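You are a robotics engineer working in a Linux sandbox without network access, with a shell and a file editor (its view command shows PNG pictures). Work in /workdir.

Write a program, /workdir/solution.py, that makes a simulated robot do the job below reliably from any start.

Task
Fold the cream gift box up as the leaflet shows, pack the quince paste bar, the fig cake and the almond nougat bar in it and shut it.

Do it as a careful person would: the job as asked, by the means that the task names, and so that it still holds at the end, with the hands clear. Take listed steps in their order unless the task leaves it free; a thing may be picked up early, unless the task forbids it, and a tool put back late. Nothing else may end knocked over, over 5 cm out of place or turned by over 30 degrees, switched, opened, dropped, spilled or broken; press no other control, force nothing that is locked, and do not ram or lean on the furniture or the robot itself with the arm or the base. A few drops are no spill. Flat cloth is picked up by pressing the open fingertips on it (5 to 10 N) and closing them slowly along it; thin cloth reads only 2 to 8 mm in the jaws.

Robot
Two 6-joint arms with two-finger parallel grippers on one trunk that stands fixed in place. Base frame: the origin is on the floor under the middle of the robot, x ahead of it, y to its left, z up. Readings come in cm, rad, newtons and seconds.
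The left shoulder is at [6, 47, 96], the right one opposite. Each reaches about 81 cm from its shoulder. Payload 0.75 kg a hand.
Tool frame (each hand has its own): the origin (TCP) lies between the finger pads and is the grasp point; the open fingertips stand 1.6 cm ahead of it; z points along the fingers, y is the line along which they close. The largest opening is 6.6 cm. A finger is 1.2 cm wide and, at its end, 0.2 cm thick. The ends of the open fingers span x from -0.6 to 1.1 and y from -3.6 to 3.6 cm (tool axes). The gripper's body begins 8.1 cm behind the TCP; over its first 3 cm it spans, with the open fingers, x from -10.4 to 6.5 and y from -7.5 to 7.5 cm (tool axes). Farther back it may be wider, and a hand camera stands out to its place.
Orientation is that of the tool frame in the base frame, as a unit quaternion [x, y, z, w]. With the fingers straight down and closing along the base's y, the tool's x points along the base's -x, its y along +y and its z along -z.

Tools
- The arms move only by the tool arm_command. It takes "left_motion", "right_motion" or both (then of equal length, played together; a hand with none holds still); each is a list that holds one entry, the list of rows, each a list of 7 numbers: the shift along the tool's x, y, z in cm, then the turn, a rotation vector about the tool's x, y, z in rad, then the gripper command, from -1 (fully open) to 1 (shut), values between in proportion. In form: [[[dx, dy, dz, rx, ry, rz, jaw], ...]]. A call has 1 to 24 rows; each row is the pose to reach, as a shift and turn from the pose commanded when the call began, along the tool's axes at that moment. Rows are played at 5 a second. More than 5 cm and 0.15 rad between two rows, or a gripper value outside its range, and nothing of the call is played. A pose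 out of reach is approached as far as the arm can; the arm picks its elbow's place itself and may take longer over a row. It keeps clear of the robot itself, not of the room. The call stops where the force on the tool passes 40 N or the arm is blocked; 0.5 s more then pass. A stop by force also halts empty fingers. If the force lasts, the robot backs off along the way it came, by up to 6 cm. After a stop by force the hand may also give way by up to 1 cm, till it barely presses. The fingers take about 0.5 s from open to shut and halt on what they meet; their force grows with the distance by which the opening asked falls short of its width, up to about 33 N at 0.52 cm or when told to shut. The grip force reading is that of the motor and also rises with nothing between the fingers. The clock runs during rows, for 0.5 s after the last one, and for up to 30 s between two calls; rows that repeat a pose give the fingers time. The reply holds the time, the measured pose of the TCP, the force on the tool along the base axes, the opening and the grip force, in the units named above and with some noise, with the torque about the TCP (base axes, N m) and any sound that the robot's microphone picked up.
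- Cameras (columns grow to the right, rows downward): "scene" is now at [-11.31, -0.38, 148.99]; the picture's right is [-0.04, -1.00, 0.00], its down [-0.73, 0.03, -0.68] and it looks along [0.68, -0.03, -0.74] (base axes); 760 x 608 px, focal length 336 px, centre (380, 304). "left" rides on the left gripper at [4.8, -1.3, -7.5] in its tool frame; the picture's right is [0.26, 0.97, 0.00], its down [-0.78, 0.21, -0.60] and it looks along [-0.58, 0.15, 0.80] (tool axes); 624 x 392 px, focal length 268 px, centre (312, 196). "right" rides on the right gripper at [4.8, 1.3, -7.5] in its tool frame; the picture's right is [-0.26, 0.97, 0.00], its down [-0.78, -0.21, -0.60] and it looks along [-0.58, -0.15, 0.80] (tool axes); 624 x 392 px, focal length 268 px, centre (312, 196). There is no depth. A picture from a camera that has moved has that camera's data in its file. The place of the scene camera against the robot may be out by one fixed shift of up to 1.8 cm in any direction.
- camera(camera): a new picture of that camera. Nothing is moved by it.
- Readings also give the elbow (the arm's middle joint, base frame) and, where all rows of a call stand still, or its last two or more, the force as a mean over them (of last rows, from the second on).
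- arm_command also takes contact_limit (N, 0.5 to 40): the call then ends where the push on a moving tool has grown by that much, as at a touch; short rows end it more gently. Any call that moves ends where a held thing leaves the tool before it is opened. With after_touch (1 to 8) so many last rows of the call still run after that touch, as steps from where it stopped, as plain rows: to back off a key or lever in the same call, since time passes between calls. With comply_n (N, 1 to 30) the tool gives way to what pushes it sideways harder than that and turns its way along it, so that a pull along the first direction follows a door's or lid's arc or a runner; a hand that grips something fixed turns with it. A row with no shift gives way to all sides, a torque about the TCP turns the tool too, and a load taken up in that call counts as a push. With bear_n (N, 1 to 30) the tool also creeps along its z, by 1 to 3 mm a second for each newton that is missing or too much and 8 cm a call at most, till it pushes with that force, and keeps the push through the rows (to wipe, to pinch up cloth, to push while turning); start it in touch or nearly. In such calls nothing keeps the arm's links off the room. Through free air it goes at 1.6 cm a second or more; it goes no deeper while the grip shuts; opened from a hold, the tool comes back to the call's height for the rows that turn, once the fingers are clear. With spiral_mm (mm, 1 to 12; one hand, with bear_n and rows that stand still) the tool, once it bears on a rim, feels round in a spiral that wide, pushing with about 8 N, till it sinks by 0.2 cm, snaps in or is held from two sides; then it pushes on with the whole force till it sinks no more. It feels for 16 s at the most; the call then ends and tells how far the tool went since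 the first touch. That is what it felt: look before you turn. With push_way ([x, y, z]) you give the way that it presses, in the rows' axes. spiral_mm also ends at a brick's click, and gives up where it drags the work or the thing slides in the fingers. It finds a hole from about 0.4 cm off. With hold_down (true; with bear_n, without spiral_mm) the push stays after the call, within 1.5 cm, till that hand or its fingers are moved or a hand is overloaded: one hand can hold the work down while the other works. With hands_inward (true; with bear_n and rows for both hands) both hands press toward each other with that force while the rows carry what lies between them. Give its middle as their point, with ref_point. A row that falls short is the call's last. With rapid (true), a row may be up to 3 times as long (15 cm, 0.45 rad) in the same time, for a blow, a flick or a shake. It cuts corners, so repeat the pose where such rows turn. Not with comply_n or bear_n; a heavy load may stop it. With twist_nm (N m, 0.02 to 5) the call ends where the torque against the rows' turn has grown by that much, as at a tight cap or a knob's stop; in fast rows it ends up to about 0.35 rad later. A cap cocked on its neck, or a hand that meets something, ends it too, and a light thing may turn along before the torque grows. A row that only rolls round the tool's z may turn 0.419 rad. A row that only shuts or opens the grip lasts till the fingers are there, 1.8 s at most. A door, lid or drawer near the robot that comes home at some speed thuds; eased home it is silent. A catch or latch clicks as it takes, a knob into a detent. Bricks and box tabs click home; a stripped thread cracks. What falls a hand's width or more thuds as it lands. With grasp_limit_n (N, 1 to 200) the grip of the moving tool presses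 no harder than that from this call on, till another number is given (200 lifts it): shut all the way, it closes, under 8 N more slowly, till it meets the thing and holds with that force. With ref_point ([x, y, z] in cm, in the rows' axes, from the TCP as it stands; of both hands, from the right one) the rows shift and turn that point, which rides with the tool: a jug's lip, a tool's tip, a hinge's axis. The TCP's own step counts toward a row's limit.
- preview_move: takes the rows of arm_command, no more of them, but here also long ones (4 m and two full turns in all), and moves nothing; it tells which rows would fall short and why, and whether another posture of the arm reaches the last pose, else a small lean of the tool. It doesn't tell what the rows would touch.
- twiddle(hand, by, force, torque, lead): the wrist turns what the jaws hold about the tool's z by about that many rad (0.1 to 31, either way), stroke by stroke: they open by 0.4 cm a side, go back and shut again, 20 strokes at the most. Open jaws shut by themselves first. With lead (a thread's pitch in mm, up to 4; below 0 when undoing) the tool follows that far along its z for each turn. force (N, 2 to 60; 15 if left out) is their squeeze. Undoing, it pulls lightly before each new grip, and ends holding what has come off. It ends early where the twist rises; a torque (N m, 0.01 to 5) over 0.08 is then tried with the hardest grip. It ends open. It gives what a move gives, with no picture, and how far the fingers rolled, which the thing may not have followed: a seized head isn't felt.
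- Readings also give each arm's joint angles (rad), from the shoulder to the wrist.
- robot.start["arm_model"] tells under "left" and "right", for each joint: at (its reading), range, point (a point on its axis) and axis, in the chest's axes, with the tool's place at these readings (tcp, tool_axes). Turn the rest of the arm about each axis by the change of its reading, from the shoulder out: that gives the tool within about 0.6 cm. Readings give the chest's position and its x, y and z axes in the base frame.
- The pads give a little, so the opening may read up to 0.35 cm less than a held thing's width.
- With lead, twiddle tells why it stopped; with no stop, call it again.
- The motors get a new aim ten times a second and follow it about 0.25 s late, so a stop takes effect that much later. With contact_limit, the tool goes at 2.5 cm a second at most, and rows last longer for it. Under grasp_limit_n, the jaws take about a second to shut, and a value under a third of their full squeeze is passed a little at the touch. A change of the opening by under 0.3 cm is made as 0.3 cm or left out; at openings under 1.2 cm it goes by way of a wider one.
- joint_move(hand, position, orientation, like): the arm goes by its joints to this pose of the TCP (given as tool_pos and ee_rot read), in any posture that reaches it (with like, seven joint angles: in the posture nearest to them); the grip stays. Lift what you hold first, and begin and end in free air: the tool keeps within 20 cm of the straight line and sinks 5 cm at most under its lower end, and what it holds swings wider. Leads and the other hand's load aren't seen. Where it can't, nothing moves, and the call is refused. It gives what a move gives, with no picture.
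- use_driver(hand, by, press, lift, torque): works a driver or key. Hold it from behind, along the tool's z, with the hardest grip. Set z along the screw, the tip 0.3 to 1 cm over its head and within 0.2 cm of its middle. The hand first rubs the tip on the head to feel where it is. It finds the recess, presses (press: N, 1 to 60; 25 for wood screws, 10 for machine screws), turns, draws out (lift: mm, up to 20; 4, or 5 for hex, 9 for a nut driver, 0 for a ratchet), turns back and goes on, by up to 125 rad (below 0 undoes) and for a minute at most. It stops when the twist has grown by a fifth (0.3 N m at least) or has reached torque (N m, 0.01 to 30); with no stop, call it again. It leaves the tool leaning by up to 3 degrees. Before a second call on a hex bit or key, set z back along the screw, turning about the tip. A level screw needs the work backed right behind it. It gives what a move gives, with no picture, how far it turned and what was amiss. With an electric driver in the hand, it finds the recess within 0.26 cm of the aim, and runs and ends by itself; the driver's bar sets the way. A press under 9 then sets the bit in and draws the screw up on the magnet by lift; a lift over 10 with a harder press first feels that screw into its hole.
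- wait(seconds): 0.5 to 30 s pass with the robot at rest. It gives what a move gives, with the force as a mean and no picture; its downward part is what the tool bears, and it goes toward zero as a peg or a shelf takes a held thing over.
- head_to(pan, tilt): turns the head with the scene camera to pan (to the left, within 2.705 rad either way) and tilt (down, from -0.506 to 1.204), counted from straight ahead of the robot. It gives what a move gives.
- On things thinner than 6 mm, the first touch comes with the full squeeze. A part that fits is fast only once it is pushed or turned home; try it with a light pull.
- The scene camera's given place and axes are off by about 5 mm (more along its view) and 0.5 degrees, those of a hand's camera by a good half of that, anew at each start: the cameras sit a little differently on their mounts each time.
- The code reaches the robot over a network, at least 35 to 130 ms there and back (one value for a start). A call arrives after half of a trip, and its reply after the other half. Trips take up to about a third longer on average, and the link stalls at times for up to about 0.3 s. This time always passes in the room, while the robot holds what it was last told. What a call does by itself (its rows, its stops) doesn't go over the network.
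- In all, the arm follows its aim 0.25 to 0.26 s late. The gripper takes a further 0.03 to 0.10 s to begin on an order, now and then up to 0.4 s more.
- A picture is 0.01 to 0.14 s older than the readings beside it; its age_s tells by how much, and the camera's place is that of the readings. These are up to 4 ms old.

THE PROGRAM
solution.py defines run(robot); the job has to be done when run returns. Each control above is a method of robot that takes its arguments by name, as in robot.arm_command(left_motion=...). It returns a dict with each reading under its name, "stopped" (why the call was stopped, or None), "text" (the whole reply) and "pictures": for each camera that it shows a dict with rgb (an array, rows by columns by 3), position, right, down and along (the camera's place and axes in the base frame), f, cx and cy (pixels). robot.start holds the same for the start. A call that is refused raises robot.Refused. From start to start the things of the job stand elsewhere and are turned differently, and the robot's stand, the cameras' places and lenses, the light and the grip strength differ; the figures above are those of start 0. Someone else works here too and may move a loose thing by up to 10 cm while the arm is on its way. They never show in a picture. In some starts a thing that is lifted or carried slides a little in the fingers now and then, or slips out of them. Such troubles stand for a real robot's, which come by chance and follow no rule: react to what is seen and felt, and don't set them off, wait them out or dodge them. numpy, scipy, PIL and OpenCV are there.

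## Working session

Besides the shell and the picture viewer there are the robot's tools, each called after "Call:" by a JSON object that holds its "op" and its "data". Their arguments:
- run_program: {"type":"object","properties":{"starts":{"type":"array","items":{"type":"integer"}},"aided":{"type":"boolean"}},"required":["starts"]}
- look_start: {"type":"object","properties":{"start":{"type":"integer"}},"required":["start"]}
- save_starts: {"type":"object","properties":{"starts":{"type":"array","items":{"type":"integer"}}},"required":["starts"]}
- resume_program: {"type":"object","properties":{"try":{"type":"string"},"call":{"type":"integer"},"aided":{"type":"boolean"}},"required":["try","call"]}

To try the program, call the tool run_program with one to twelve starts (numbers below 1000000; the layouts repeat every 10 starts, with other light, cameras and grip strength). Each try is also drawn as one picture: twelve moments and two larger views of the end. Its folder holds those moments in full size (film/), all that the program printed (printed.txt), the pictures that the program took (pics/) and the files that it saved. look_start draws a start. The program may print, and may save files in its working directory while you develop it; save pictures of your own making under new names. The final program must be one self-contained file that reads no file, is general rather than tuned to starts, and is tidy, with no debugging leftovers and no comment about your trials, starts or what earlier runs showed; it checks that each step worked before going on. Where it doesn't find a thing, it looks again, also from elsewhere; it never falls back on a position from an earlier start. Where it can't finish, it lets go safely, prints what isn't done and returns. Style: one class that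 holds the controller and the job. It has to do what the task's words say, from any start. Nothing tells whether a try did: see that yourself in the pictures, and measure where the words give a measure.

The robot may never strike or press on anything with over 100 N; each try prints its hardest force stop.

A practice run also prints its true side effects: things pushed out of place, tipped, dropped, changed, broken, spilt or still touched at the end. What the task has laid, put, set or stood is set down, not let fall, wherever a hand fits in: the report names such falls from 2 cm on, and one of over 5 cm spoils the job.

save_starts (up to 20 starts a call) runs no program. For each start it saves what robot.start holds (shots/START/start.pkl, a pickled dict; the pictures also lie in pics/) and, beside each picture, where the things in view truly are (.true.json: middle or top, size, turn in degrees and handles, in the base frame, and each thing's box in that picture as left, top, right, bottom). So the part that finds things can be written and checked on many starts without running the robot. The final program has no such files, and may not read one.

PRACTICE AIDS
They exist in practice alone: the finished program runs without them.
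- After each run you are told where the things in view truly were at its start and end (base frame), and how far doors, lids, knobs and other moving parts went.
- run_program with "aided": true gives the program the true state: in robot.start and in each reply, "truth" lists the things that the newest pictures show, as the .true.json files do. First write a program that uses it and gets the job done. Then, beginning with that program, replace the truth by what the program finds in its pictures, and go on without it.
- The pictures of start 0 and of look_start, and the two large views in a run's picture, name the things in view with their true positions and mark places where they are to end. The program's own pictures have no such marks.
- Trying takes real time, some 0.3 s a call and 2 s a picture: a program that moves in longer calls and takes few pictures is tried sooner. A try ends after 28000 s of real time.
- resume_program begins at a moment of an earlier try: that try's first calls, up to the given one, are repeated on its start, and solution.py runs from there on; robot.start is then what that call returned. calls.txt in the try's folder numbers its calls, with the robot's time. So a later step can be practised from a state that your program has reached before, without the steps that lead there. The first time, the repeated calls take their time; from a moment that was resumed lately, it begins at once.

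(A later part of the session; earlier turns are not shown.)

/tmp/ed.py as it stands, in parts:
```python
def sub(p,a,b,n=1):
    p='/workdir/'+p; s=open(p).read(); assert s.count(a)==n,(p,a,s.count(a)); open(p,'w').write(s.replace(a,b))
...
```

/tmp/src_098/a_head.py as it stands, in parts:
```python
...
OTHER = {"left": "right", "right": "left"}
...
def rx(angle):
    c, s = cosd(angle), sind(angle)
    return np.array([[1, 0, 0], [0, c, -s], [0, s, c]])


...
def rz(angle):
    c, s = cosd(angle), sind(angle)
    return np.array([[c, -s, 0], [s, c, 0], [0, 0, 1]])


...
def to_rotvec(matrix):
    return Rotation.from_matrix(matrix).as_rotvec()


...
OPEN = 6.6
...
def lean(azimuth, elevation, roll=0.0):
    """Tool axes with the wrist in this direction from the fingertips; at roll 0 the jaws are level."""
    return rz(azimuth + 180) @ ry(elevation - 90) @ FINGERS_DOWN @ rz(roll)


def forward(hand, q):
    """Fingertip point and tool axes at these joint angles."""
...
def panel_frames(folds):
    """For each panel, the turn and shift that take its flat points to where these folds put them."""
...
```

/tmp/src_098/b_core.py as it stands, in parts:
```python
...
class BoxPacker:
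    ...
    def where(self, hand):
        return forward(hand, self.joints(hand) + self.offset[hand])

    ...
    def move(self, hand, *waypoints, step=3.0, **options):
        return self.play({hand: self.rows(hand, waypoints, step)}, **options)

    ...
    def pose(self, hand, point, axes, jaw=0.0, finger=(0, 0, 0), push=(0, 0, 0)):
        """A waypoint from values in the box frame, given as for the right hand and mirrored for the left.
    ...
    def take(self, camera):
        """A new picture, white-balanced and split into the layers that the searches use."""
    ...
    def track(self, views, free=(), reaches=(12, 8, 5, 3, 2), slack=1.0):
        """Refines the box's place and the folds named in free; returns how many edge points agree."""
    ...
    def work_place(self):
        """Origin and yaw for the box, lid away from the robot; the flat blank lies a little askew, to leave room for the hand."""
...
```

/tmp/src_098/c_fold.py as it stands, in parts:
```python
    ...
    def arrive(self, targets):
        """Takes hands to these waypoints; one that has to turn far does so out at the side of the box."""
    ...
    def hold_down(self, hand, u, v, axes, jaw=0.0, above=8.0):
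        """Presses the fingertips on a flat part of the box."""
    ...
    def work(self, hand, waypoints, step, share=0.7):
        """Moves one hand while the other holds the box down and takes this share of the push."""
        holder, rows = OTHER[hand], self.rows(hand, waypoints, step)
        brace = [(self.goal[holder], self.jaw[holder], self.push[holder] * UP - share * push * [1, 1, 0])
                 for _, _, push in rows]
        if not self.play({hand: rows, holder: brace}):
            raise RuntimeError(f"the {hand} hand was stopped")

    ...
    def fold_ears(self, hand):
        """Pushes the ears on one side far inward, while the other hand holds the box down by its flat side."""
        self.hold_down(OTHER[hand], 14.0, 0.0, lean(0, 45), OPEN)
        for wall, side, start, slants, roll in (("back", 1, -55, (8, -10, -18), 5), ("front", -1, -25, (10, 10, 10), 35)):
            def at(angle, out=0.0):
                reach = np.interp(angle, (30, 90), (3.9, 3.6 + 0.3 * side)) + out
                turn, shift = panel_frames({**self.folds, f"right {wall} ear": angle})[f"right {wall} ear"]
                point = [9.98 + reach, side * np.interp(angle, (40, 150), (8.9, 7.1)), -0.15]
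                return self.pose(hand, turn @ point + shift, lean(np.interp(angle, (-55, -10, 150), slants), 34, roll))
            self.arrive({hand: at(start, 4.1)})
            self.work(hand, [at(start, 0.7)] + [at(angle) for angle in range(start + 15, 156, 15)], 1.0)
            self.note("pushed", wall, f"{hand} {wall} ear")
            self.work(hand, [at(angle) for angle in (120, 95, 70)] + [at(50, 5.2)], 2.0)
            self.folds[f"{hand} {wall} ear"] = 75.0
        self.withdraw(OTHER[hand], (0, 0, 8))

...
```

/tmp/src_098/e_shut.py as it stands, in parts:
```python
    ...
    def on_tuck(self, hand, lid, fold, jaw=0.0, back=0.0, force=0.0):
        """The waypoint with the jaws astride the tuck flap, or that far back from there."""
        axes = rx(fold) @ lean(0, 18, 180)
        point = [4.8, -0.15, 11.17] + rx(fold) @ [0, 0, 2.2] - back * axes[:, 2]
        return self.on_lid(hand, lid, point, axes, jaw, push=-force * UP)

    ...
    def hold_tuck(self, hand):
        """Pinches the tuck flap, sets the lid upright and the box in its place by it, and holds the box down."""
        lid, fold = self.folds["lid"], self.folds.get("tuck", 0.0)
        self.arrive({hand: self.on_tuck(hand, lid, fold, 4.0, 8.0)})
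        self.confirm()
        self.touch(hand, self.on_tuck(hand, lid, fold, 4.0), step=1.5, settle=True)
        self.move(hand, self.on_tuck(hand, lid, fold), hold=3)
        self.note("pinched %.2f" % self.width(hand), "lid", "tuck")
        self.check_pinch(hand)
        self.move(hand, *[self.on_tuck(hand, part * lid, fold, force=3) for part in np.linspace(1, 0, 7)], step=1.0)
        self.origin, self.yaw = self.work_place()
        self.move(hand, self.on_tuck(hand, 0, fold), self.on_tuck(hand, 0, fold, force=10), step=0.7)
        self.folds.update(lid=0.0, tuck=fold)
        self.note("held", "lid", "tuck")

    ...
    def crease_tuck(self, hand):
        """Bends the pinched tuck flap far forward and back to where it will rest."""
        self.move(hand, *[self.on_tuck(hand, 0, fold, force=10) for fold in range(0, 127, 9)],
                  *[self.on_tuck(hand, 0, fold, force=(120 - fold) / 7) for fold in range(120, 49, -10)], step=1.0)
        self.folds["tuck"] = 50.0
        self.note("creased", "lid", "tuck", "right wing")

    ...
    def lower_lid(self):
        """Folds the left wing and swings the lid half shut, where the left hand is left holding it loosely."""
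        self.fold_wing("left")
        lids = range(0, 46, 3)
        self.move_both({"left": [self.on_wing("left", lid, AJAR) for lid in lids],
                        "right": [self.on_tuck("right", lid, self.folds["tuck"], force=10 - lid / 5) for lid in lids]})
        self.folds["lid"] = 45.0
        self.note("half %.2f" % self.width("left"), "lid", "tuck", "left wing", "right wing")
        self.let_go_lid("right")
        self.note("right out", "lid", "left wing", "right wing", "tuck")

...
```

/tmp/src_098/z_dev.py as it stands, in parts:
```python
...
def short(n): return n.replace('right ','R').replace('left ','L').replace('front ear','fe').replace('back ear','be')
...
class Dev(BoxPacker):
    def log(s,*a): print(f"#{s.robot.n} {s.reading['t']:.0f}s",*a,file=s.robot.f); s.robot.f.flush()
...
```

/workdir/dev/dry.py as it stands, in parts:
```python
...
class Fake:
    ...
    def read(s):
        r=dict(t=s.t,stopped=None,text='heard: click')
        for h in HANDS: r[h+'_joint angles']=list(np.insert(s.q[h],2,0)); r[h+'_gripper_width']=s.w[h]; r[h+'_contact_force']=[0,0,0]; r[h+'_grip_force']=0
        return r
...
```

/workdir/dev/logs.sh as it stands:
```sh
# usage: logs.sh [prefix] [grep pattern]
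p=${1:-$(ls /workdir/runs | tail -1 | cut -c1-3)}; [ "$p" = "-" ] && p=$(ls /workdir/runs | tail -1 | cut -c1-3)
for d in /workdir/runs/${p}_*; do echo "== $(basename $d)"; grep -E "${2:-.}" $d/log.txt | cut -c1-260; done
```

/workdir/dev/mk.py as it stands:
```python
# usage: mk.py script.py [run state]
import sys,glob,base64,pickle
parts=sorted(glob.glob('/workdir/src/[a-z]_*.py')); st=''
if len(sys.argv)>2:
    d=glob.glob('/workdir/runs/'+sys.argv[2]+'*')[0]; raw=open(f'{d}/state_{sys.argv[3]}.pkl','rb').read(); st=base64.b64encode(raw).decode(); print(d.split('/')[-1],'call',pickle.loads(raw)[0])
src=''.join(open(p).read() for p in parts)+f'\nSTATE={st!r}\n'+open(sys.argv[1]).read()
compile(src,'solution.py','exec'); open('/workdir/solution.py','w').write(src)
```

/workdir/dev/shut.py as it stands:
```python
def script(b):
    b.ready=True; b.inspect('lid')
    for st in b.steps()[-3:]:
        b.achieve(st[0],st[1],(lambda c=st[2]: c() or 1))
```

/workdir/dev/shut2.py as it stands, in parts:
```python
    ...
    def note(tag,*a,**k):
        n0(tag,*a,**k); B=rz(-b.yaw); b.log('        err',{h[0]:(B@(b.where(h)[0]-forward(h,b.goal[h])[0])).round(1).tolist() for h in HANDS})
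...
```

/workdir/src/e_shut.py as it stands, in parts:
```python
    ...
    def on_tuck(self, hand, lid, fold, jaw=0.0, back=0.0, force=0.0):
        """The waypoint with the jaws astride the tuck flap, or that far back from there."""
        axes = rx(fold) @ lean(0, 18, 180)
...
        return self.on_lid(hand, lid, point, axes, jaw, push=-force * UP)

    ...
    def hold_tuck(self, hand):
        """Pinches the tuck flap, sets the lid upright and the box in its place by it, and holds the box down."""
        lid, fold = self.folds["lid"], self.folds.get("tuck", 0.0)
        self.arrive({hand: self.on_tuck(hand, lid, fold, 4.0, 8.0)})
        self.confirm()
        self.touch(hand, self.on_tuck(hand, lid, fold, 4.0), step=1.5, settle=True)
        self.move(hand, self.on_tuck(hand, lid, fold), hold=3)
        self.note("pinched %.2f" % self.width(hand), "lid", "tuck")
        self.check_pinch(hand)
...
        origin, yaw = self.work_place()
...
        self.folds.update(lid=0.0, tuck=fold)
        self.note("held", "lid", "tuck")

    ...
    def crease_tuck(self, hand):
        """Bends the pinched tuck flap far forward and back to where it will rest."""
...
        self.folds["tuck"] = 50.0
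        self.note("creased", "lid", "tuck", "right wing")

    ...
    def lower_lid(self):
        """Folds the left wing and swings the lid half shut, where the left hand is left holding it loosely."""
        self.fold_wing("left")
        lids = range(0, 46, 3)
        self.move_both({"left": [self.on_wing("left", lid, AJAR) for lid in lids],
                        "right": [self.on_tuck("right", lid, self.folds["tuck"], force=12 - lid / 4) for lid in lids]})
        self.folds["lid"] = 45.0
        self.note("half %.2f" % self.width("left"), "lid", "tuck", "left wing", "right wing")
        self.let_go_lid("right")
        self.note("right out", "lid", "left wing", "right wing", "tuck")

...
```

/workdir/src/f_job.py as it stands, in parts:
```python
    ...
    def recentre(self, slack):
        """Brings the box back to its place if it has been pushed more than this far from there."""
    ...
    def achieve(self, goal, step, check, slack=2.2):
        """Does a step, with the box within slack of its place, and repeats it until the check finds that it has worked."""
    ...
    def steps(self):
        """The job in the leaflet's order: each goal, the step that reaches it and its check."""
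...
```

```bash
cd /workdir && cat > /tmp/e.py <<'E'
exec(open('/tmp/ed.py').read())
sub('src/e_shut.py','''        point = [4.8, -0.15, 11.17] + rx(fold) @ [0, 0, 2.2] - back * axes[:, 2]''','''        point = [4.8, -0.15, 11.17 - 0.03 * force] + rx(fold) @ [0, 0, 2.2] - back * axes[:, 2]''')
sub('src/e_shut.py','''        self.move(hand, *[self.on_tuck(hand, part * lid, fold, force=3) for part in np.linspace(1, 0, 7)], step=1.0)
        self.origin, self.yaw = self.work_place()
        self.move(hand, self.on_tuck(hand, 0, fold), self.on_tuck(hand, 0, fold, force=10), step=0.7)
''','''        self.move(hand, *[self.on_tuck(hand, part * lid, fold, force=lid / 5) for part in np.linspace(1, 0, 7)], step=1.0)
        origin, yaw = self.work_place()
        self.origin, self.yaw = np.clip(self.origin, origin - 1.2, origin + 1.2), np.clip(self.yaw, yaw - 3, yaw + 3)
        self.move(hand, self.on_tuck(hand, 0, fold), self.on_tuck(hand, 0, fold, force=12), step=0.7)
''')
sub('src/e_shut.py','''self.on_tuck(hand, 0, fold, force=10) for fold in range(0, 127, 9)],
                  *[self.on_tuck(hand, 0, fold, force=(120 - fold) / 7) for''','''self.on_tuck(hand, 0, fold, force=12) for fold in range(0, 127, 9)],
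                  *[self.on_tuck(hand, 0, fold, force=(fold - 50) / 7) for''')
sub('src/e_shut.py','''force=10 - lid / 5)''','''force=12 - lid / 4)''')
E
python3 /tmp/e.py; cat /tmp/ed.py; grep -n "120 - fold" /tmp/src_098/e_shut.py; sed -n '/def crease_tuck/,/def fold_wing/p' src/e_shut.py; python3 dev/mk.py dev/shut.py 101_start64 packing
```

```text
def sub(p,a,b,n=1):
    p='/workdir/'+p; s=open(p).read(); assert s.count(a)==n,(p,a,s.count(a)); open(p,'w').write(s.replace(a,b))
def between(p,a,b,new):
    p='/workdir/'+p; s=open(p).read(); i=s.index(a); j=s.index(b,i) if b else len(s); open(p,'w').write(s[:i]+new+s[j:])
42:                  *[self.on_tuck(hand, 0, fold, force=(120 - fold) / 7) for fold in range(120, 49, -10)], step=1.0)
    def crease_tuck(self, hand):
        """Bends the pinched tuck flap far forward and back to where it will rest."""
        self.move(hand, *[self.on_tuck(hand, 0, fold, force=12) for fold in range(0, 127, 9)],
                  *[self.on_tuck(hand, 0, fold, force=(fold - 50) / 7) for fold in range(120, 49, -10)], step=1.0)
        self.folds["tuck"] = 50.0
        self.note("creased", "lid", "tuck", "right wing")

    def fold_wing(self, hand, hold=0):
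101_start64 call 504
```

Call:
{"op": "resume_program", "data": {"try": "101_start64", "call": 504, "aided": true}}

```text
start 64: the program ran to its end; ended at 977 s after 115 calls; force stops 0; side effects: none; picture: runs/103_start64/film.png
truly, at the start (base frame, cm): cream gift box middle [41.7, 4.0, 74.1], turned 58.0 degrees; quince paste bar middle [36.4, 33.7, 75.0], turned -92.0 degrees; cream gift box inside top [41.4, 4.2, 74.3], turned 58.0 degrees; fig cake middle [47.3, 35.9, 75.0], turned 32.0 degrees; almond nougat bar middle [36.7, -27.5, 75.0], turned 77.0 degrees; cream gift box left wall top middle [33.2, -9.5, 74.1], turned to 0.0 degrees (shut 90.0, open 0.0); cream gift box left outer wall middle [34.8, -7.0, 74.1], turned to -0.0 degrees (shut 90.0, open 0.0); cream gift box left inner wall middle [31.6, -12.0, 74.1], turned to 0.0 degrees (shut 90.0, open 0.0); cream gift box left front ear middle [42.0, -11.0, 74.1], turned to -0.0 degrees (shut 90.0, open 0.0); cream gift box left back ear middle [28.1, -2.1, 74.1], turned to 0.0 degrees (shut 90.0, open 0.0); cream gift box front wall middle [48.8, -0.5, 74.1], turned to 0.0 degrees (shut 90.0, open 0.0); cream gift box left lid wing middle [21.6, 3.6, 74.1], turned to 0.0 degrees (shut 90.0, open 0.0); cream gift box back wall middle [34.6, 8.5, 74.1], turned to -0.0 degrees (shut 90.0, open 0.0); cream gift box right lid wing middle [33.5, 22.4, 74.1], turned to 0.0 degrees (shut 90.0, open 0.0); cream gift box lid middle [27.7, 12.9, 74.1], turned to -0.0 degrees (shut 90.0, open 0.0); cream gift box right back ear middle [41.4, 19.0, 74.1], turned to 0.0 degrees (shut 90.0, open 0.0)
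truly, at the end (base frame, cm): cream gift box left wall top middle [37.1, 10.3, 79.4], turned to 93.3 degrees (shut 90.0, open 0.0); cream gift box right wall top middle [37.4, -9.8, 79.4], turned to 93.5 degrees (shut 90.0, open 0.0); cream gift box left outer wall middle [37.1, 10.6, 76.8], turned to 89.5 degrees (shut 90.0, open 0.0); cream gift box right outer wall middle [37.4, -10.1, 76.8], turned to 89.5 degrees (shut 90.0, open 0.0); cream gift box left inner wall middle [37.1, 9.9, 76.8], turned to 85.9 degrees (shut 90.0, open 0.0); cream gift box left lid wing middle [37.1, 9.2, 77.3], turned to 98.7 degrees (shut 90.0, open 0.0); cream gift box right inner wall middle [37.4, -9.4, 76.8], turned to 85.7 degrees (shut 90.0, open 0.0); cream gift box right lid wing middle [37.4, -8.8, 77.3], turned to 95.3 degrees (shut 90.0, open 0.0); cream gift box lid middle [37.3, 0.3, 79.2], turned to 91.3 degrees (shut 90.0, open 0.0); cream gift box front wall middle [31.5, 0.2, 76.8], turned to 89.2 degrees (shut 90.0, open 0.0); cream gift box tuck flap middle [31.8, 0.2, 76.7], turned to 88.2 degrees (shut 90.0, open 0.0); cream gift box back wall middle [43.0, 0.3, 76.8], turned to 91.1 degrees (shut 90.0, open 0.0); leaflet middle [75.3, -9.6, 87.3], turned -92.0 degrees
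truly, parts that move: cream gift box left wall top turns from 90 (shut) to 0 (open) degrees: 0 at the start, 0 to 93.3 on the way, 93.3 at the end; cream gift box left outer wall turns from 90 (shut) to 0 (open) degrees: -0 at the start, -0 to 89.5 on the way, 89.5 at the end; cream gift box left inner wall turns from 90 (shut) to 0 (open) degrees: 0 at the start, 0 to 85.9 on the way, 85.9 at the end; cream gift box left front ear turns from 90 (shut) to 0 (open) degrees: -0 at the start, -0 to 89.5 on the way, 89.5 at the end; cream gift box left back ear turns from 90 (shut) to 0 (open) degrees: 0 at the start, 0 to 89.5 on the way, 89.5 at the end; cream gift box front wall turns from 90 (shut) to 0 (open) degrees: 0 at the start, 0 to 90.5 on the way, 89.2 at the end; cream gift box left lid wing turns from 90 (shut) to 0 (open) degrees: 0 at the start, -4.7 to 172 on the way, 98.7 at the end; cream gift box back wall turns from 90 (shut) to 0 (open) degrees: -0 at the start, -0 to 91.5 on the way, 91.1 at the end
```

```bash
cd /workdir && sh dev/logs.sh -
```

```text
== 103_start64
#510 794s    INSPECT at [36.8 -0.2] err [ 0.49 -0.29] -1.3 front:88/90 back:88/? lid:7/4
#518 808s    pinched 0.20 lid:7 tuck:0 box [36.3, 0.1, 74.1] -92.0 F [-4 -3  1] [-1  1 -1]
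#521 811s    held lid:1 tuck:0 box [36.3, 0.1, 74.2] -92.0 F [-2 -3 17] [-1  1 -1]
#537 835s    136 lid:1 Rwing:144 box [36.1, 0.2, 74.2] -93.0 F [-3 -1 17] [ 5 -5  3]
#540 841s    out lid:2 Rwing:95 tuck:0 box [36.5, 0.0, 74.2] -91.0 F [-1 -1 17] [-3  6 -6]
#543 851s    creased lid:3 tuck:48 Rwing:95 box [36.5, -0.1, 74.1] -91.0 F [ 1  0 -3] [-2  3 -4]
#551 864s    INSPECT at [37.  -0.4] err [ 0.46 -0.34] -0.8 front:88/? back:88/? lid:5/? tuck:53/?
#551 864s MARK creasing_lid's_flaps
#555 875s    confirm bare 0.07
#558 878s    pinched 0.20 lid:4 tuck:55 box [36.5, 0.0, 74.1] -91.0 F [ 2  3 -1] [ 4 -2  3]
#561 882s    held lid:0 tuck:60 box [36.5, 0.1, 74.2] -91.0 tilt 1 F [ 1  2 -1] [ 3 -3 17]
#577 908s    136 lid:-1 Lwing:145 box [36.2, 0.0, 74.2] -89.0 F [-6 -8  3] [ 4  1 14]
#580 913s    half 1.37 lid:42 tuck:55 Lwing:161 Rwing:95 box [36.6, 0.3, 74.1] -91.0 F [0 1 4] [-1  1  4]
#582 916s    right out lid:42 Lwing:160 Rwing:95 tuck:55 box [36.6, 0.3, 74.1] -91.0 F [0 0 4] [-2  1 -7]
#582 916s MARK half
#588 928s    touch lid:43 tuck:57 box [36.6, 0.3, 74.1] -91.0 F [1 1 4] [1 0 4]
#590 933s    71 lid:68 tuck:118 Lwing:158 box [37.3, 0.3, 74.1] -89.0 F [-2  4  9] [ 0 -6  1]
#592 938s    on top lid:68 tuck:102 box [37.3, 0.3, 74.1] -89.0 F [-1  1  7] [0 1 5]
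#594 941s    left out lid:69 tuck:102 Lwing:99 box [37.3, 0.3, 74.1] -89.0 F [ 1  3 -8] [-1  0  5]
#596 943s    90 lid:90 tuck:89 box [37.3, 0.3, 74.1] -89.0 F [ 1  2 -6] [-2  1  5]
#599 947s    free lid:90 tuck:89 Lwing:99 Rwing:95 box [37.3, 0.3, 74.1] -89.0 F [ 1  4 -7] [-3  1 -5]
#605 955s    INSPECT at [37.5 -0.1] err [ 0.15 -0.39] -0.9 front:88/89 back:88/91 lid:101/90 tuck:86/89
#605 955s MARK shutting_lid
#612 968s    home [-0.85 -2.95  5.51] lid:91 tuck:88 box [37.3, 0.3, 74.1] -89.0 F [ 2  1 -1] [-1  0 19]
#619 977s    INSPECT at [37.4 -0.1] err [ 0.09 -0.39] -1.0 front:88/89 back:88/91 lid:94/91 tuck:86/88
#619 977s MARK pressing_lid_home
```

```bash
cd /workdir && cat > dev/w2.py <<'E'
def script(b):
    b.ready=True; b.recentre(1.5); hand='left'
    def rep(tag,wall):
        h=hand; B=rz(-b.yaw); t,R=b.where(h); g,G=forward(h,b.goal[h])
        b.note(tag,wall,f'{hand} {wall} ear',cams=('scene',hand)); b.log('        goal',B@(g-b.origin),'err',B@(t-g),'rot',np.round(B@np.degrees(to_rotvec(R@G.T)),1))
    def trk(tag):
        o,y,f=b.origin.copy(),b.yaw,dict(b.folds)
        n=b.track([b.take(hand)],['left back ear','left front ear','front','back'],reaches=(8,5,3,2),slack=0.5); b.log('   TRACK',tag,n,rz(-y)@(b.origin-o),round(b.yaw-y,1),{short(k):round(v) for k,v in b.folds.items()}); b.origin,b.yaw,b.folds=o,y,f
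    b.hold_down(OTHER[hand], 14.0, 0.0, lean(0, 45), OPEN)
    for wall, side, start, slants, roll in (("back", 1, -55, (8, -10, -18), 5), ("front", -1, -25, (10, 10, 10), 35)):
        def at(angle, out=0.0):
            reach = np.interp(angle, (30, 90), (3.9, 3.6 + 0.3 * side)) + out
            turn, shift = panel_frames({**b.folds, f"right {wall} ear": angle})[f"right {wall} ear"]
            point = [9.98 + reach, side * np.interp(angle, (40, 150), (8.9, 7.1)), -0.15]
            return b.pose(hand, turn @ point + shift, lean(np.interp(angle, (-55, -10, 150), slants), 34, roll))
        b.arrive({hand: at(start, 4.1)}); rep('arrived',wall); trk(wall)
        b.work(hand,[at(start,0.7)],1.0); rep('start',wall)
        A=list(range(start+15,156,15))
        for k in range(0,len(A),2):
            b.work(hand,[at(a) for a in A[k:k+2]],1.0); rep(str(A[k:k+2][-1]),wall)
        b.work(hand, [at(angle) for angle in (120, 95, 70)] + [at(50, 5.2)], 2.0); rep('out',wall)
        b.folds[f"{hand} {wall} ear"] = 75.0
E
python3 dev/mk.py dev/w2.py 101_start68 folding_back_wall
```

```text
101_start68 call 203
```

Call:
{"op": "resume_program", "data": {"try": "101_start68", "call": 203, "aided": true}}

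```text
start 68: the program ran to its end; ended at 372 s after 79 calls; force stops 0; side effects: gift right side is still touched; picture: runs/104_start68/film.png
truly, at the start (base frame, cm): cream gift box middle [35.8, -1.9, 74.1], turned -126.0 degrees; quince paste bar middle [28.2, 29.0, 75.0], turned -36.0 degrees; cream gift box inside top [36.2, -2.1, 74.3], turned -126.0 degrees; fig cake middle [62.7, 31.8, 75.0], turned -33.0 degrees; almond nougat bar middle [37.6, -28.0, 75.0], turned 18.0 degrees; cream gift box left front ear middle [36.4, 13.1, 74.1], turned to -0.0 degrees (shut 90.0, open 0.0); cream gift box left inner wall middle [46.9, 13.5, 74.1], turned to 0.0 degrees (shut 90.0, open 0.0); cream gift box left wall top middle [45.2, 11.1, 74.1], turned to 0.0 degrees (shut 90.0, open 0.0); cream gift box left outer wall middle [43.4, 8.7, 74.1], turned to -0.0 degrees (shut 90.0, open 0.0); cream gift box right outer wall middle [28.3, -12.4, 74.1], turned to -0.0 degrees (shut 90.0, open 0.0); cream gift box right back ear middle [35.2, -16.9, 74.1], turned to 0.0 degrees (shut 90.0, open 0.0); cream gift box front wall middle [29.0, 3.0, 74.1], turned to 0.0 degrees (shut 90.0, open 0.0); cream gift box right wall top middle [26.5, -14.9, 74.1], turned to 0.0 degrees (shut 90.0, open 0.0); cream gift box left back ear middle [49.9, 3.4, 74.1], turned to 0.0 degrees (shut 90.0, open 0.0); cream gift box right inner wall middle [24.8, -17.2, 74.1], turned to 0.0 degrees (shut 90.0, open 0.0); cream gift box back wall middle [42.7, -6.8, 74.1], turned to -0.0 degrees (shut 90.0, open 0.0)
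truly, at the end (base frame, cm): cream gift box middle [37.0, 0.0, 74.2], turned -90.0 degrees; quince paste bar middle [33.5, 45.9, 75.0], turned 50.0 degrees; cream gift box inside top [37.4, 0.0, 74.3], turned -90.0 degrees; almond nougat bar middle [37.2, -46.2, 75.0], turned -50.0 degrees; cream gift box right wall top middle [37.1, -16.0, 74.2], turned to 0.8 degrees (shut 90.0, open 0.0); cream gift box right outer wall middle [37.1, -13.0, 74.1], turned to -0.0 degrees (shut 90.0, open 0.0); cream gift box right inner wall middle [37.2, -18.9, 74.2], turned to -0.0 degrees (shut 90.0, open 0.0); cream gift box left wall top middle [36.9, 16.0, 74.2], turned to 1.3 degrees (shut 90.0, open 0.0); cream gift box left inner wall middle [36.9, 18.9, 74.3], turned to 1.1 degrees (shut 90.0, open 0.0); cream gift box right front ear middle [30.5, -12.6, 76.5], turned to 4.9 degrees (shut 90.0, open 0.0); cream gift box left outer wall middle [36.9, 13.0, 74.1], turned to -0.0 degrees (shut 90.0, open 0.0); cream gift box right back ear middle [44.5, -12.0, 76.6], turned to -37.6 degrees (shut 90.0, open 0.0); cream gift box left back ear middle [40.3, 10.5, 76.7], turned to 77.7 degrees (shut 90.0, open 0.0); cream gift box left front ear middle [32.4, 10.4, 77.5], turned to 78.6 degrees (shut 90.0, open 0.0); cream gift box left lid wing middle [42.4, 11.1, 85.2], turned to -0.4 degrees (shut 90.0, open 0.0); cream gift box right lid wing middle [42.6, -11.1, 85.2], turned to -0.0 degrees (shut 90.0, open 0.0)
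truly, parts that move: cream gift box left front ear turns from 90 (shut) to 0 (open) degrees: -0 at the start, -2.4 to 153.9 on the way, 78.6 at the end; cream gift box left inner wall turns from 90 (shut) to 0 (open) degrees: 0 at the start, 0 to 1.1 on the way, 1.1 at the end; cream gift box left wall top turns from 90 (shut) to 0 (open) degrees: 0 at the start, -0.1 to 1.7 on the way, 1.3 at the end; cream gift box left outer wall turns from 90 (shut) to 0 (open) degrees: -0 at the start, -3.3 to 0.4 on the way, -0 at the end; cream gift box right outer wall turns from 90 (shut) to 0 (open) degrees: -0 at the start, -0.1 to 1.9 on the way, -0 at the end; cream gift box right back ear turns from 90 (shut) to 0 (open) degrees: 0 at the start, -68 to 1.4 on the way, -37.6 at the end; cream gift box front wall turns from 90 (shut) to 0 (open) degrees: 0 at the start, 0 to 137.2 on the way, 66.2 at the end; cream gift box right wall top turns from 90 (shut) to 0 (open) degrees: 0 at the start, -0.1 to 1 on the way, 0.8 at the end
```

```bash
cd /workdir && sh dev/logs.sh - | cut -c1-200; ls runs/104_start68/pics | grep png | tr '\n' ' '; cat dev/mont.py
```

```text
== 104_start68
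#208 325s    pinched 0.19 front:76 box [34.6, -0.7, 74.4] -86.0 tilt 2 F [-3 -2  0] [-5  5 -5]
#215 331s    INSPECT at [37.4  0. ] err [0.52 0.14] -0.2 front:72/? Rfe:12/5 back:89/?
#226 345s    arrived back:~93 Lbe:-38 box [37.0, 0.0, 74.1] -90.0 F [-1 -5  3] [ 5 -5 25]
#226 345s         goal [-14.32  12.51   3.23] err [ 0.09  0.23 -0.33] rot [-0.5  0.1  0.1]
#227 345s    TRACK back 14 [-0.2   0.09  0.  ] -0.0 {'front': 72, 'Rfe': 12, 'back': 88, 'lid': 5, 'Lbe': -38, 'Rbe': -32, 'Lfe': 0}
#230 346s    start back:~93 Lbe:-37 box [37.0, 0.0, 74.1] -90.0 F [ 2  9 -5] [ 6 -5 25]
#230 346s         goal [-12.37   9.72   3.26] err [-0.41  0.17 -0.18] rot [0.2 0.2 0.6]
#233 348s    -25 back:~96 Lbe:-14 box [37.0, 0.0, 74.1] -90.0 F [ 1  8 -7] [ 6 -5 26]
#233 348s         goal [-13.39   7.7    3.28] err [-0.51  0.38  0.01] rot [0.5 0.3 0.5]
#236 350s    5 back:~95 Lbe:11 box [37.0, 0.0, 74.2] -90.0 F [ 3  7 -8] [ 5 -5 25]
#236 350s         goal [-13.89   5.74   3.3 ] err [-0.23  0.04  0.13] rot [ 0.1  0.2 -0. ]
#239 351s    35 back:~94 Lbe:31 box [37.0, 0.0, 74.2] -90.0 F [ 2  6 -7] [ 5 -6 26]
#239 351s         goal [-13.35   3.79   3.32] err [-0.34  0.14  0.17] rot [0.4 0.2 0.3]
#242 352s    65 back:~96 Lbe:40 box [37.0, 0.0, 74.3] -89.0 tilt 1 F [-4  3  4] [ 6 -4 26]
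#242 352s         goal [-11.9    2.37   2.92] err [-1.1   1.19  0.29] rot [ 0.3 -0.   2.3]
#245 354s    95 back:~91 Lbe:98 box [37.0, 0.0, 74.2] -89.0 F [-4 -4  3] [ 4 -4 24]
#245 354s         goal [-9.94  1.86  2.44] err [-0.12 -0.15  0.05] rot [ 0.4  0.4 -0.4]
#248 355s    125 back:90 Lbe:126 box [37.0, 0.0, 74.2] -89.0 F [-4 -4  4] [ 4 -4 24]
#248 355s         goal [-7.99  2.4   1.94] err [-0.22 -0.16  0.04] rot [0.  0.4 0. ]
#251 357s    155 back:88 Lbe:153 box [37.0, 0.0, 74.2] -89.0 F [-4 -6  4] [ 5 -4 24]
#251 357s         goal [-6.57  3.84  1.52] err [-0.19 -0.19  0.16] rot [-0.   0.5  0.1]
#254 359s    out back:~87 Lbe:78 box [37.0, 0.0, 74.1] -89.0 F [ 3  4 -7] [ 5 -5 24]
#254 359s         goal [-16.06  -1.     3.2 ] err [-0.13  0.06  0.17] rot [0.4 0.4 0.3]
#257 361s    arrived front:~71 Lfe:-1 box [37.0, 0.0, 74.1] -89.0 F [2 2 2] [ 6 -4 24]
#257 361s         goal [-17.1  -10.19   2.02] err [-0.03  0.02  0.19] rot [0.4 0.3 0. ]
#258 361s    TRACK front 16 [-0.22  0.13  0.  ] -2.4 {'front': 72, 'Rfe': 12, 'back': 89, 'lid': 5, 'Lbe': 75, 'Rbe': -32, 'Lfe': 0}
#261 362s    start front:~71 Lfe:-1 box [37.0, 0.0, 74.1] -89.0 F [-3 -3  4] [ 4 -4 24]
#261 362s         goal [-14.02  -8.83   2.47] err [-0.1  -0.13  0.03] rot [-0.1  0.2 -0.1]
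#264 364s    5 front:~75 Lfe:12 box [37.0, 0.0, 74.2] -89.0 F [ 0 -3 -5] [ 4 -4 24]
#264 364s         goal [-13.89  -6.68   3.16] err [ 0.04 -0.54 -0.14] rot [-0.2  0.4 -0.6]
#267 365s    35 front:~77 Lfe:36 box [37.0, 0.0, 74.2] -89.0 F [-4 -5  3] [ 4 -5 25]
#267 365s         goal [-13.31  -4.85   3.75] err [ 0.05 -0.37 -0.06] rot [-0.2  0.1 -0.1]
#270 367s    65 front:~77 Lfe:66 box [37.0, 0.0, 74.5] -90.0 tilt 2 F [-4 -5  3] [ 4 -3 25]
#270 367s         goal [-11.75  -3.65   3.71] err [-0.12 -0.1   0.11] rot [ 0.1 -0.   0. ]
#273 368s    95 front:~69 Lfe:98 box [37.0, 0.0, 74.2] -90.0 F [-4 -4  4] [ 5 -4 25]
#273 368s         goal [-9.99 -3.29  3.31] err [-0.22 -0.01 -0.02] rot [-0.1  0.1  0.1]
#276 369s    125 front:67 Lfe:125 box [37.0, 0.0, 74.2] -90.0 F [-4 -3  5] [ 4 -4 24]
#276 369s         goal [-8.33 -3.55  2.71] err [-0.11  0.13 -0.02] rot [-0.1  0.1  0.2]
#279 370s    155 front:66 Lfe:154 box [37.0, 0.0, 74.1] -90.0 F [0 2 2] [ 4 -3 25]
#279 370s         goal [-7.12 -4.58  1.95] err [-0.2   0.28  0.04] rot [0.3 0.2 0.2]
#282 372s    out front:~66 Lfe:79 box [37.0, 0.0, 74.2] -90.0 F [ 0 -1 -5] [ 5 -5 24]
#282 372s         goal [-15.93  -0.36   5.03] err [-0.14  0.   -0.02] rot [-0.2 -0.1  0.3]
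238_right.png 240_scene.png 243_scene.png 248_scene.png 249_left.png 250_right.png 254_scene.png 260_scene.png 261_left.png 262_left.png 264_scene.png 265_left.png 267_scene.png 268_left.png 270_scene.png 271_left.png 273_scene.png 274_left.png 276_scene.png 277_left.png 279_scene.png 280_left.png 282_scene.png 283_left.png 285_scene.png 286_left.png 288_scene.png 289_left.png 291_scene.png 292_left.png 293_left.png 295_scene.png 296_left.png 298_scene.png 299_left.png 301_scene.png 302_left.png 304_scene.png 305_left.png 307_scene.png 308_left.png 310_scene.png 311_left.png 313_scene.png 314_left.png 316_scene.png 317_left.png import sys,glob
from PIL import Image, ImageDraw
# usage: mont.py out cols scale files...
def mont(out,files,cols=2,scale=1.0,rot=True,crop=None):
    ims=[]
    for f in files:
        im=Image.open(f).convert('RGB')
        if rot and ('left' in f or 'right' in f): im=im.rotate(180)
        if crop and ('scene' in f or 'film' in f): im=im.crop(crop)
        ims.append((f,im))
    W=int(624*scale); H=int(392*scale)
    M=Image.new('RGB',(W*cols,H*((len(ims)+cols-1)//cols)))
    for i,(f,im) in enumerate(ims):
        k=min(W/im.width,H/im.height); im=im.resize((int(im.width*k),int(im.height*k)),Image.LANCZOS)
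        ImageDraw.Draw(im).text((3,3),f.split('/')[-1],fill=(255,0,0))
        M.paste(im,((i%cols)*W,(i//cols)*H))
    M.save(out)
if __name__=='__main__':
    mont(sys.argv[1],sys.argv[4:],int(sys.argv[2]),float(sys.argv[3]))
```

```bash
cd /workdir && ls runs/101_start68/pics | grep png | awk -F_ '$1>255 && $1<310' | tr '\n' ' '; for d in runs/083_start2[3578] runs/084_start3[0-8] runs/101_start6*; do echo -n "$d "; grep -E "pushed front:[^ ]* [LR]fe:[^ ]* box" $d/log.txt | sed -E 's/^#[0-9]* [0-9]*s *pushed //' | tr '\n' '|'; echo; done
```

```text
258_scene.png 264_scene.png 265_left.png 266_right.png 268_scene.png 271_scene.png 276_scene.png 277_left.png 278_right.png 282_scene.png 290_scene.png 294_scene.png 300_scene.png 301_left.png 302_right.png 306_scene.png runs/083_start23 front:82 Rfe:13 box [36.4, 2.1, 74.1] -76.0 F [-4  5 22] [  8 -16   6]|front:~60 Lfe:-1 box [34.2, -0.2, 74.1] -82.0 F [-7 -2  6] [ 1 -1 20]|front:68 Lfe:132 box [36.7, 0.3, 74.1] -89.0 F [-6  2 10] [ 4 -4 23]|front:67 Rfe:155 box [36.8, 0.4, 74.2] -90.0 F [ 2  2 15] [1 2 2]|
runs/083_start25 front:81 Rfe:13 box [37.4, 0.8, 74.1] -70.0 F [-2  7 20] [  7 -17   5]|front:64 Lfe:152 box [36.8, -0.8, 74.1] -89.0 F [-3 -1  4] [ 3 -3 22]|front:67 Rfe:132 box [36.9, -0.8, 74.1] -89.0 F [-5 -4 23] [4 2 7]|
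runs/083_start27 front:82 Rfe:12 box [37.7, 2.4, 74.1] -70.0 F [-3  6 19] [  5 -14   0]|front:68 Lfe:151 box [37.6, 0.3, 74.1] -89.0 F [0 2 1] [ 3 -5 24]|front:66 Rfe:153 box [37.7, 0.3, 74.1] -89.0 F [ 0  0 18] [0 2 3]|
runs/083_start28 front:82 Rfe:12 box [36.8, 2.2, 74.1] -74.0 F [-9  2 30] [  8 -18   5]|front:68 Lfe:126 box [37.3, -0.4, 74.1] -90.0 F [-7  2  9] [ 3 -5 23]|front:66 Rfe:150 box [37.3, -0.4, 74.2] -90.0 F [-3 -4 24] [1 0 3]|
runs/084_start30 front:82 Rfe:11 box [38.2, 2.6, 74.1] -76.0 F [-1  5 18] [  7 -17   6]|front:66 Lfe:154 box [38.3, -0.1, 74.1] -90.0 F [-3 -2  3] [ 1  0 19]|front:66 Rfe:152 box [38.3, -0.2, 74.1] -90.0 F [-2 -3 22] [0 1 2]|
runs/084_start31 front:81 Rfe:13 box [37.4, 2.0, 74.1] -70.0 F [-4  6 20] [  7 -14  -2]|front:68 Lfe:151 box [37.0, 0.2, 74.1] -90.0 F [0 1 3] [ 1  0 19]|front:66 Rfe:157 box [37.1, 0.1, 74.1] -90.0 F [-5 -5 26] [0 2 3]|
runs/084_start32 front:81 Rfe:12 box [33.8, 2.2, 74.1] -73.0 F [-2  6 18] [  6 -16   6]|front:65 Lfe:153 box [37.7, 0.3, 74.1] -93.0 F [1 2 2] [ 1  0 20]|front:65 Rfe:154 box [37.8, 0.3, 74.1] -93.0 F [-5 -6 26] [ 3 -2  3]|
runs/084_start33 front:81 Rfe:12 box [36.6, 1.7, 74.1] -74.0 F [-4  4 21] [  7 -15   1]|front:67 Lfe:150 box [36.7, 0.3, 74.1] -89.0 F [0 0 2] [ 1 -3 20]|front:66 Rfe:149 box [36.7, 0.3, 74.1] -89.0 F [-4 -4 24] [0 0 3]|
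runs/084_start34 front:80 Rfe:13 box [37.2, 1.0, 74.1] -68.0 F [-4  7 18] [  6 -17   3]|front:66 Lfe:152 box [36.7, 0.1, 74.1] -89.0 F [-1  0  3] [ 4 -6 25]|front:66 Rfe:153 box [36.8, 0.1, 74.1] -89.0 F [-3 -1 22] [1 1 2]|
runs/084_start35 front:80 Rfe:12 box [37.4, 0.8, 74.1] -69.0 F [-6  5 22] [  8 -18   4]|front:66 Lfe:150 box [37.4, 0.0, 74.1] -90.0 F [0 3 3] [ 2 -4 21]|front:65 Rfe:152 box [37.4, 0.0, 74.1] -90.0 F [-5 -4 23] [0 3 3]|
runs/084_start36 front:81 Rfe:12 box [35.2, 2.9, 74.1] -76.0 F [-3  6 19] [  9 -16   2]|front:66 Lfe:152 box [36.7, 0.0, 74.1] -90.0 F [0 2 2] [ 1 -2 19]|front:66 Rfe:150 box [36.8, 0.0, 74.1] -90.0 F [-6 -6 25] [2 0 4]|
runs/084_start37 front:80 Rfe:12 box [37.9, 2.3, 74.1] -71.0 F [ 0  7 18] [  7 -16   2]|front:66 Lfe:154 box [37.5, 0.4, 74.1] -89.0 F [0 2 3] [ 4 -5 22]|front:65 Rfe:154 box [37.6, 0.4, 74.1] -89.0 F [-4 -4 24] [0 1 2]|
runs/084_start38 front:83 Rfe:12 box [36.8, 2.0, 74.1] -76.0 F [-3  4 22] [  7 -17   4]|front:67 Lfe:148 box [36.8, -0.4, 74.1] -90.0 F [0 1 3] [ 1 -2 22]|front:66 Rfe:146 box [36.9, -0.4, 74.1] -90.0 F [-2 -3 24] [0 1 2]|
runs/101_start61 front:82 Rfe:10 box [36.9, 1.7, 74.1] -73.0 F [-1  7 16] [  5 -15   3]|front:65 Lfe:155 box [36.8, -0.9, 74.1] -90.0 F [-2  0  3] [ 3 -3 24]|front:65 Rfe:157 box [36.9, -0.9, 74.1] -90.0 F [ 0  0 19] [0 2 2]|
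runs/101_start64 front:80 Rfe:12 box [36.8, 1.0, 74.1] -71.0 F [-3  7 20] [  8 -17   4]|front:67 Lfe:151 box [36.7, 0.3, 74.1] -89.0 F [0 3 2] [ 3 -1 22]|front:65 Rfe:157 box [37.0, 0.3, 74.1] -89.0 F [-4 -4 22] [1 0 3]|
runs/101_start65 front:82 Rfe:12 box [37.2, 0.6, 74.1] -69.0 F [-4  6 18] [  6 -16   3]|front:67 Lfe:144 box [37.4, -0.2, 74.1] -90.0 F [-1  0  3] [ 4 -3 22]|front:66 Rfe:156 box [37.5, -0.2, 74.1] -90.0 F [-1 -1 22] [0 1 2]|
runs/101_start68 front:80 Rfe:11 box [36.7, 2.2, 74.1] -75.0 F [ 1  7 17] [  6 -15   5]|front:~67 Lfe:-1 box [34.6, 0.5, 74.1] -82.0 F [-7  0  5] [ 3 -4 24]|front:67 Lfe:121 box [36.8, -0.1, 74.1] -90.0 F [-7  0  9] [ 3 -3 21]|front:66 Rfe:149 box [37.0, -0.1, 74.1] -90.0 F [-5 -4 27] [0 1 3]|
runs/101_start69 front:83 Rfe:23 box [35.7, 1.7, 74.1] -76.0 F [-4  5 20] [  9 -16   5]|front:67 Lfe:147 box [37.5, 0.0, 74.1] -90.0 F [0 1 2] [ 1 -1 18]|front:65 Rfe:155 box [37.5, 0.0, 74.1] -90.0 F [-3 -3 23] [2 0 3]|
```

```bash
cd /workdir && python3 - <<'E'
from PIL import Image
fs=['runs/101_start68/pics/294_scene.png','runs/104_start68/pics/313_scene.png','runs/101_start68/pics/264_scene.png','runs/104_start68/pics/276_scene.png']
M=Image.new('RGB',(1280,960))
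for i,f in enumerate(fs):
    im=Image.open(f).convert('RGB').crop((290,240,450,360)).resize((640,480),Image.LANCZOS); M.paste(im,((i%2)*640,(i//2)*480))
M.save('v/m.png')
E
python3 dev/mont.py v/m2.png 2 1.0 runs/104_start68/pics/{274,277,311,314}_left.png
```

```text
(no output)
```

View /workdir/v/m.png

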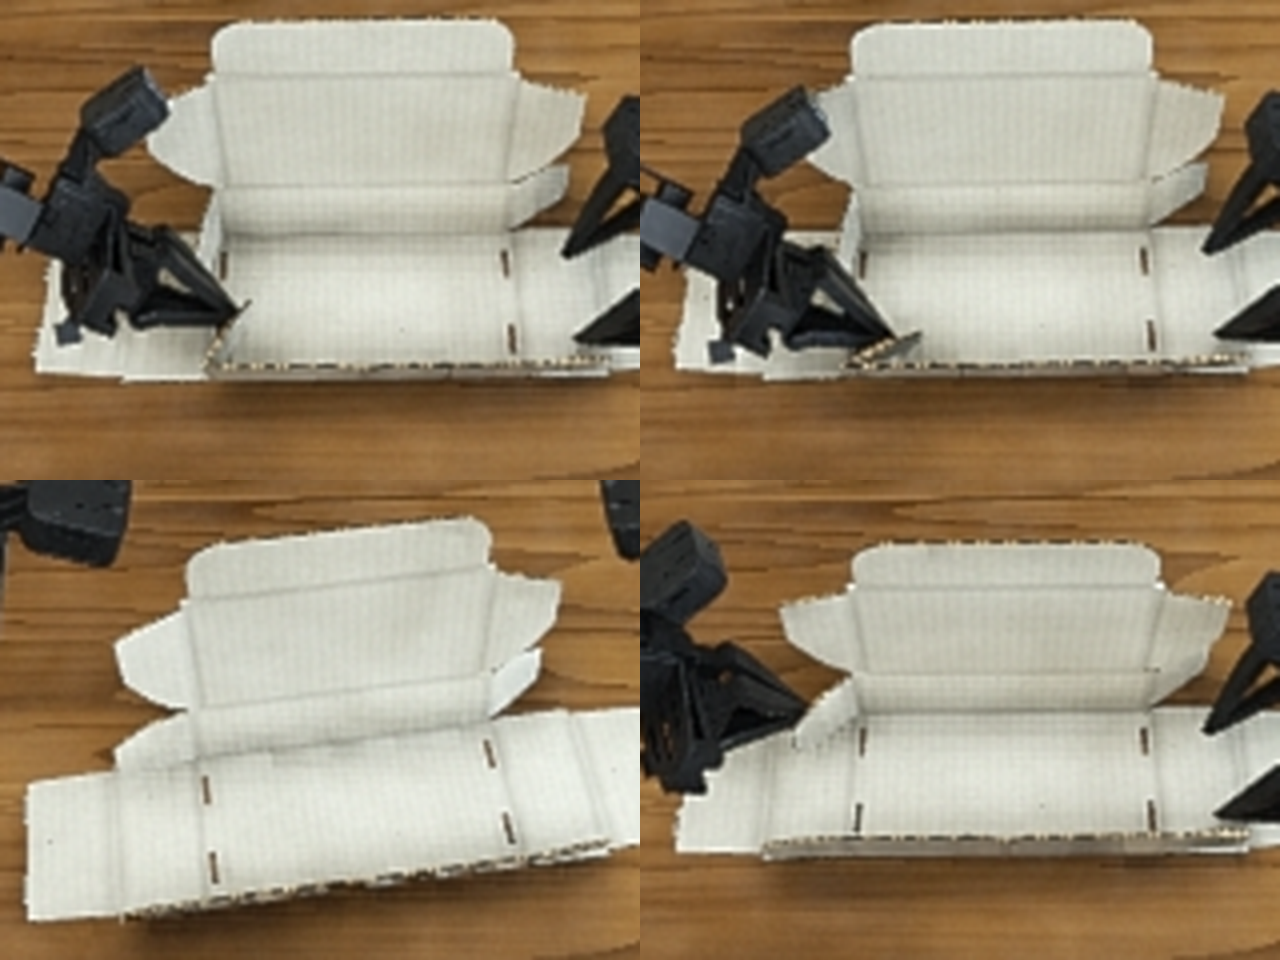

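View /workdir/v/m2.png

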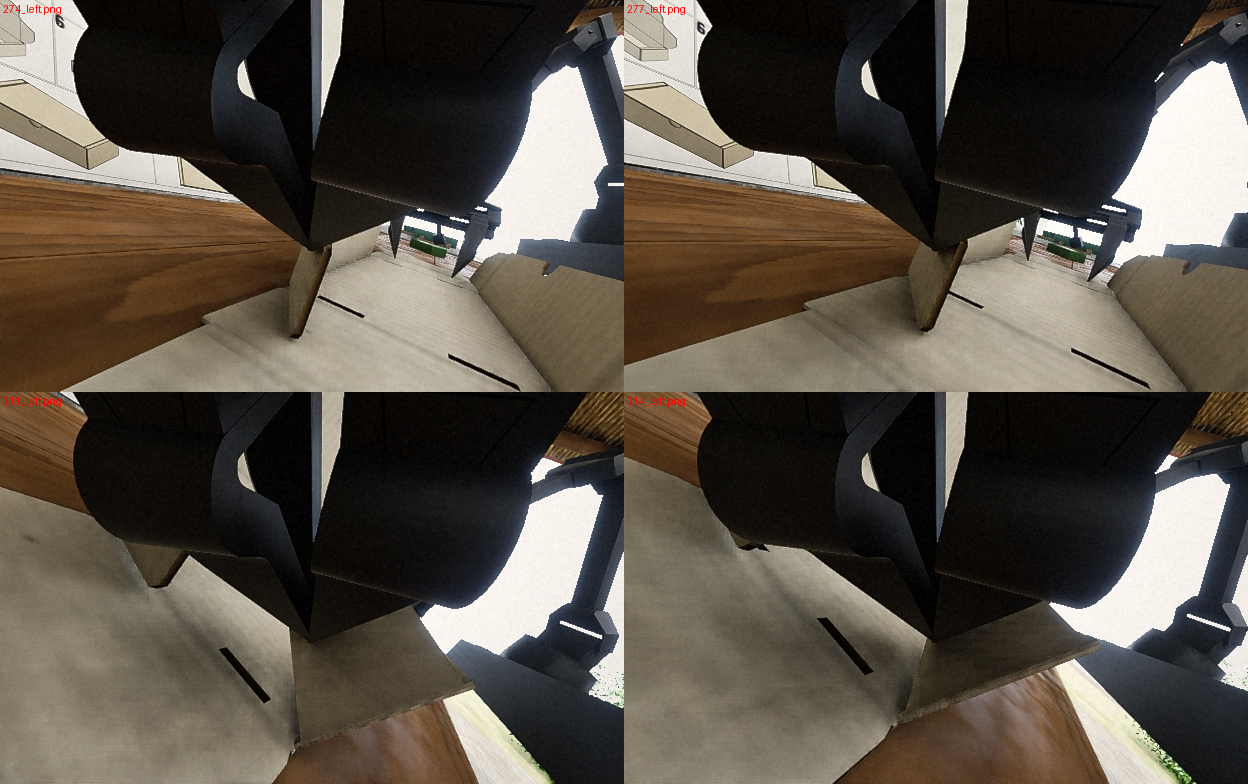

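```bash
cd /workdir && cat > /tmp/e.py <<'E'
exec(open('/tmp/ed.py').read())
sub('src/c_fold.py','''side * np.interp(angle, (40, 150), (8.9, 7.1)), -0.15]''','''side * (np.interp(angle, (40, 150), (7.9, 7.1)) + out / 4), -0.15]''')
sub('src/c_fold.py','''            self.note("pushed", wall, f"{hand} {wall} ear")''','''            self.note("pushed %s" % (rz(-self.yaw) @ (self.where(hand)[0] - forward(hand, self.goal[hand])[0])), wall, f"{hand} {wall} ear")''')
E
python3 /tmp/e.py; FAR=62.5 sh dev/d.sh | grep -E "fold_ears|PRINT|FAILED"; cat > dev/ears.py <<'E'
def script(b):
    b.ready=True
    for st in b.steps()[5:7]:
        b.achieve(st[0],st[1],(lambda c=st[2]: c() or 1),*st[3:])
E
python3 dev/mk.py dev/ears.py 101_start68 folding_back_wall; for s in 23 25 28; do grep "MARK folding_back_wall" runs/083_start$s/log.txt; done
```

```text
101_start68 call 203
#201 333s MARK folding_back_wall
#238 438s MARK folding_back_wall
#198 319s MARK folding_back_wall
```

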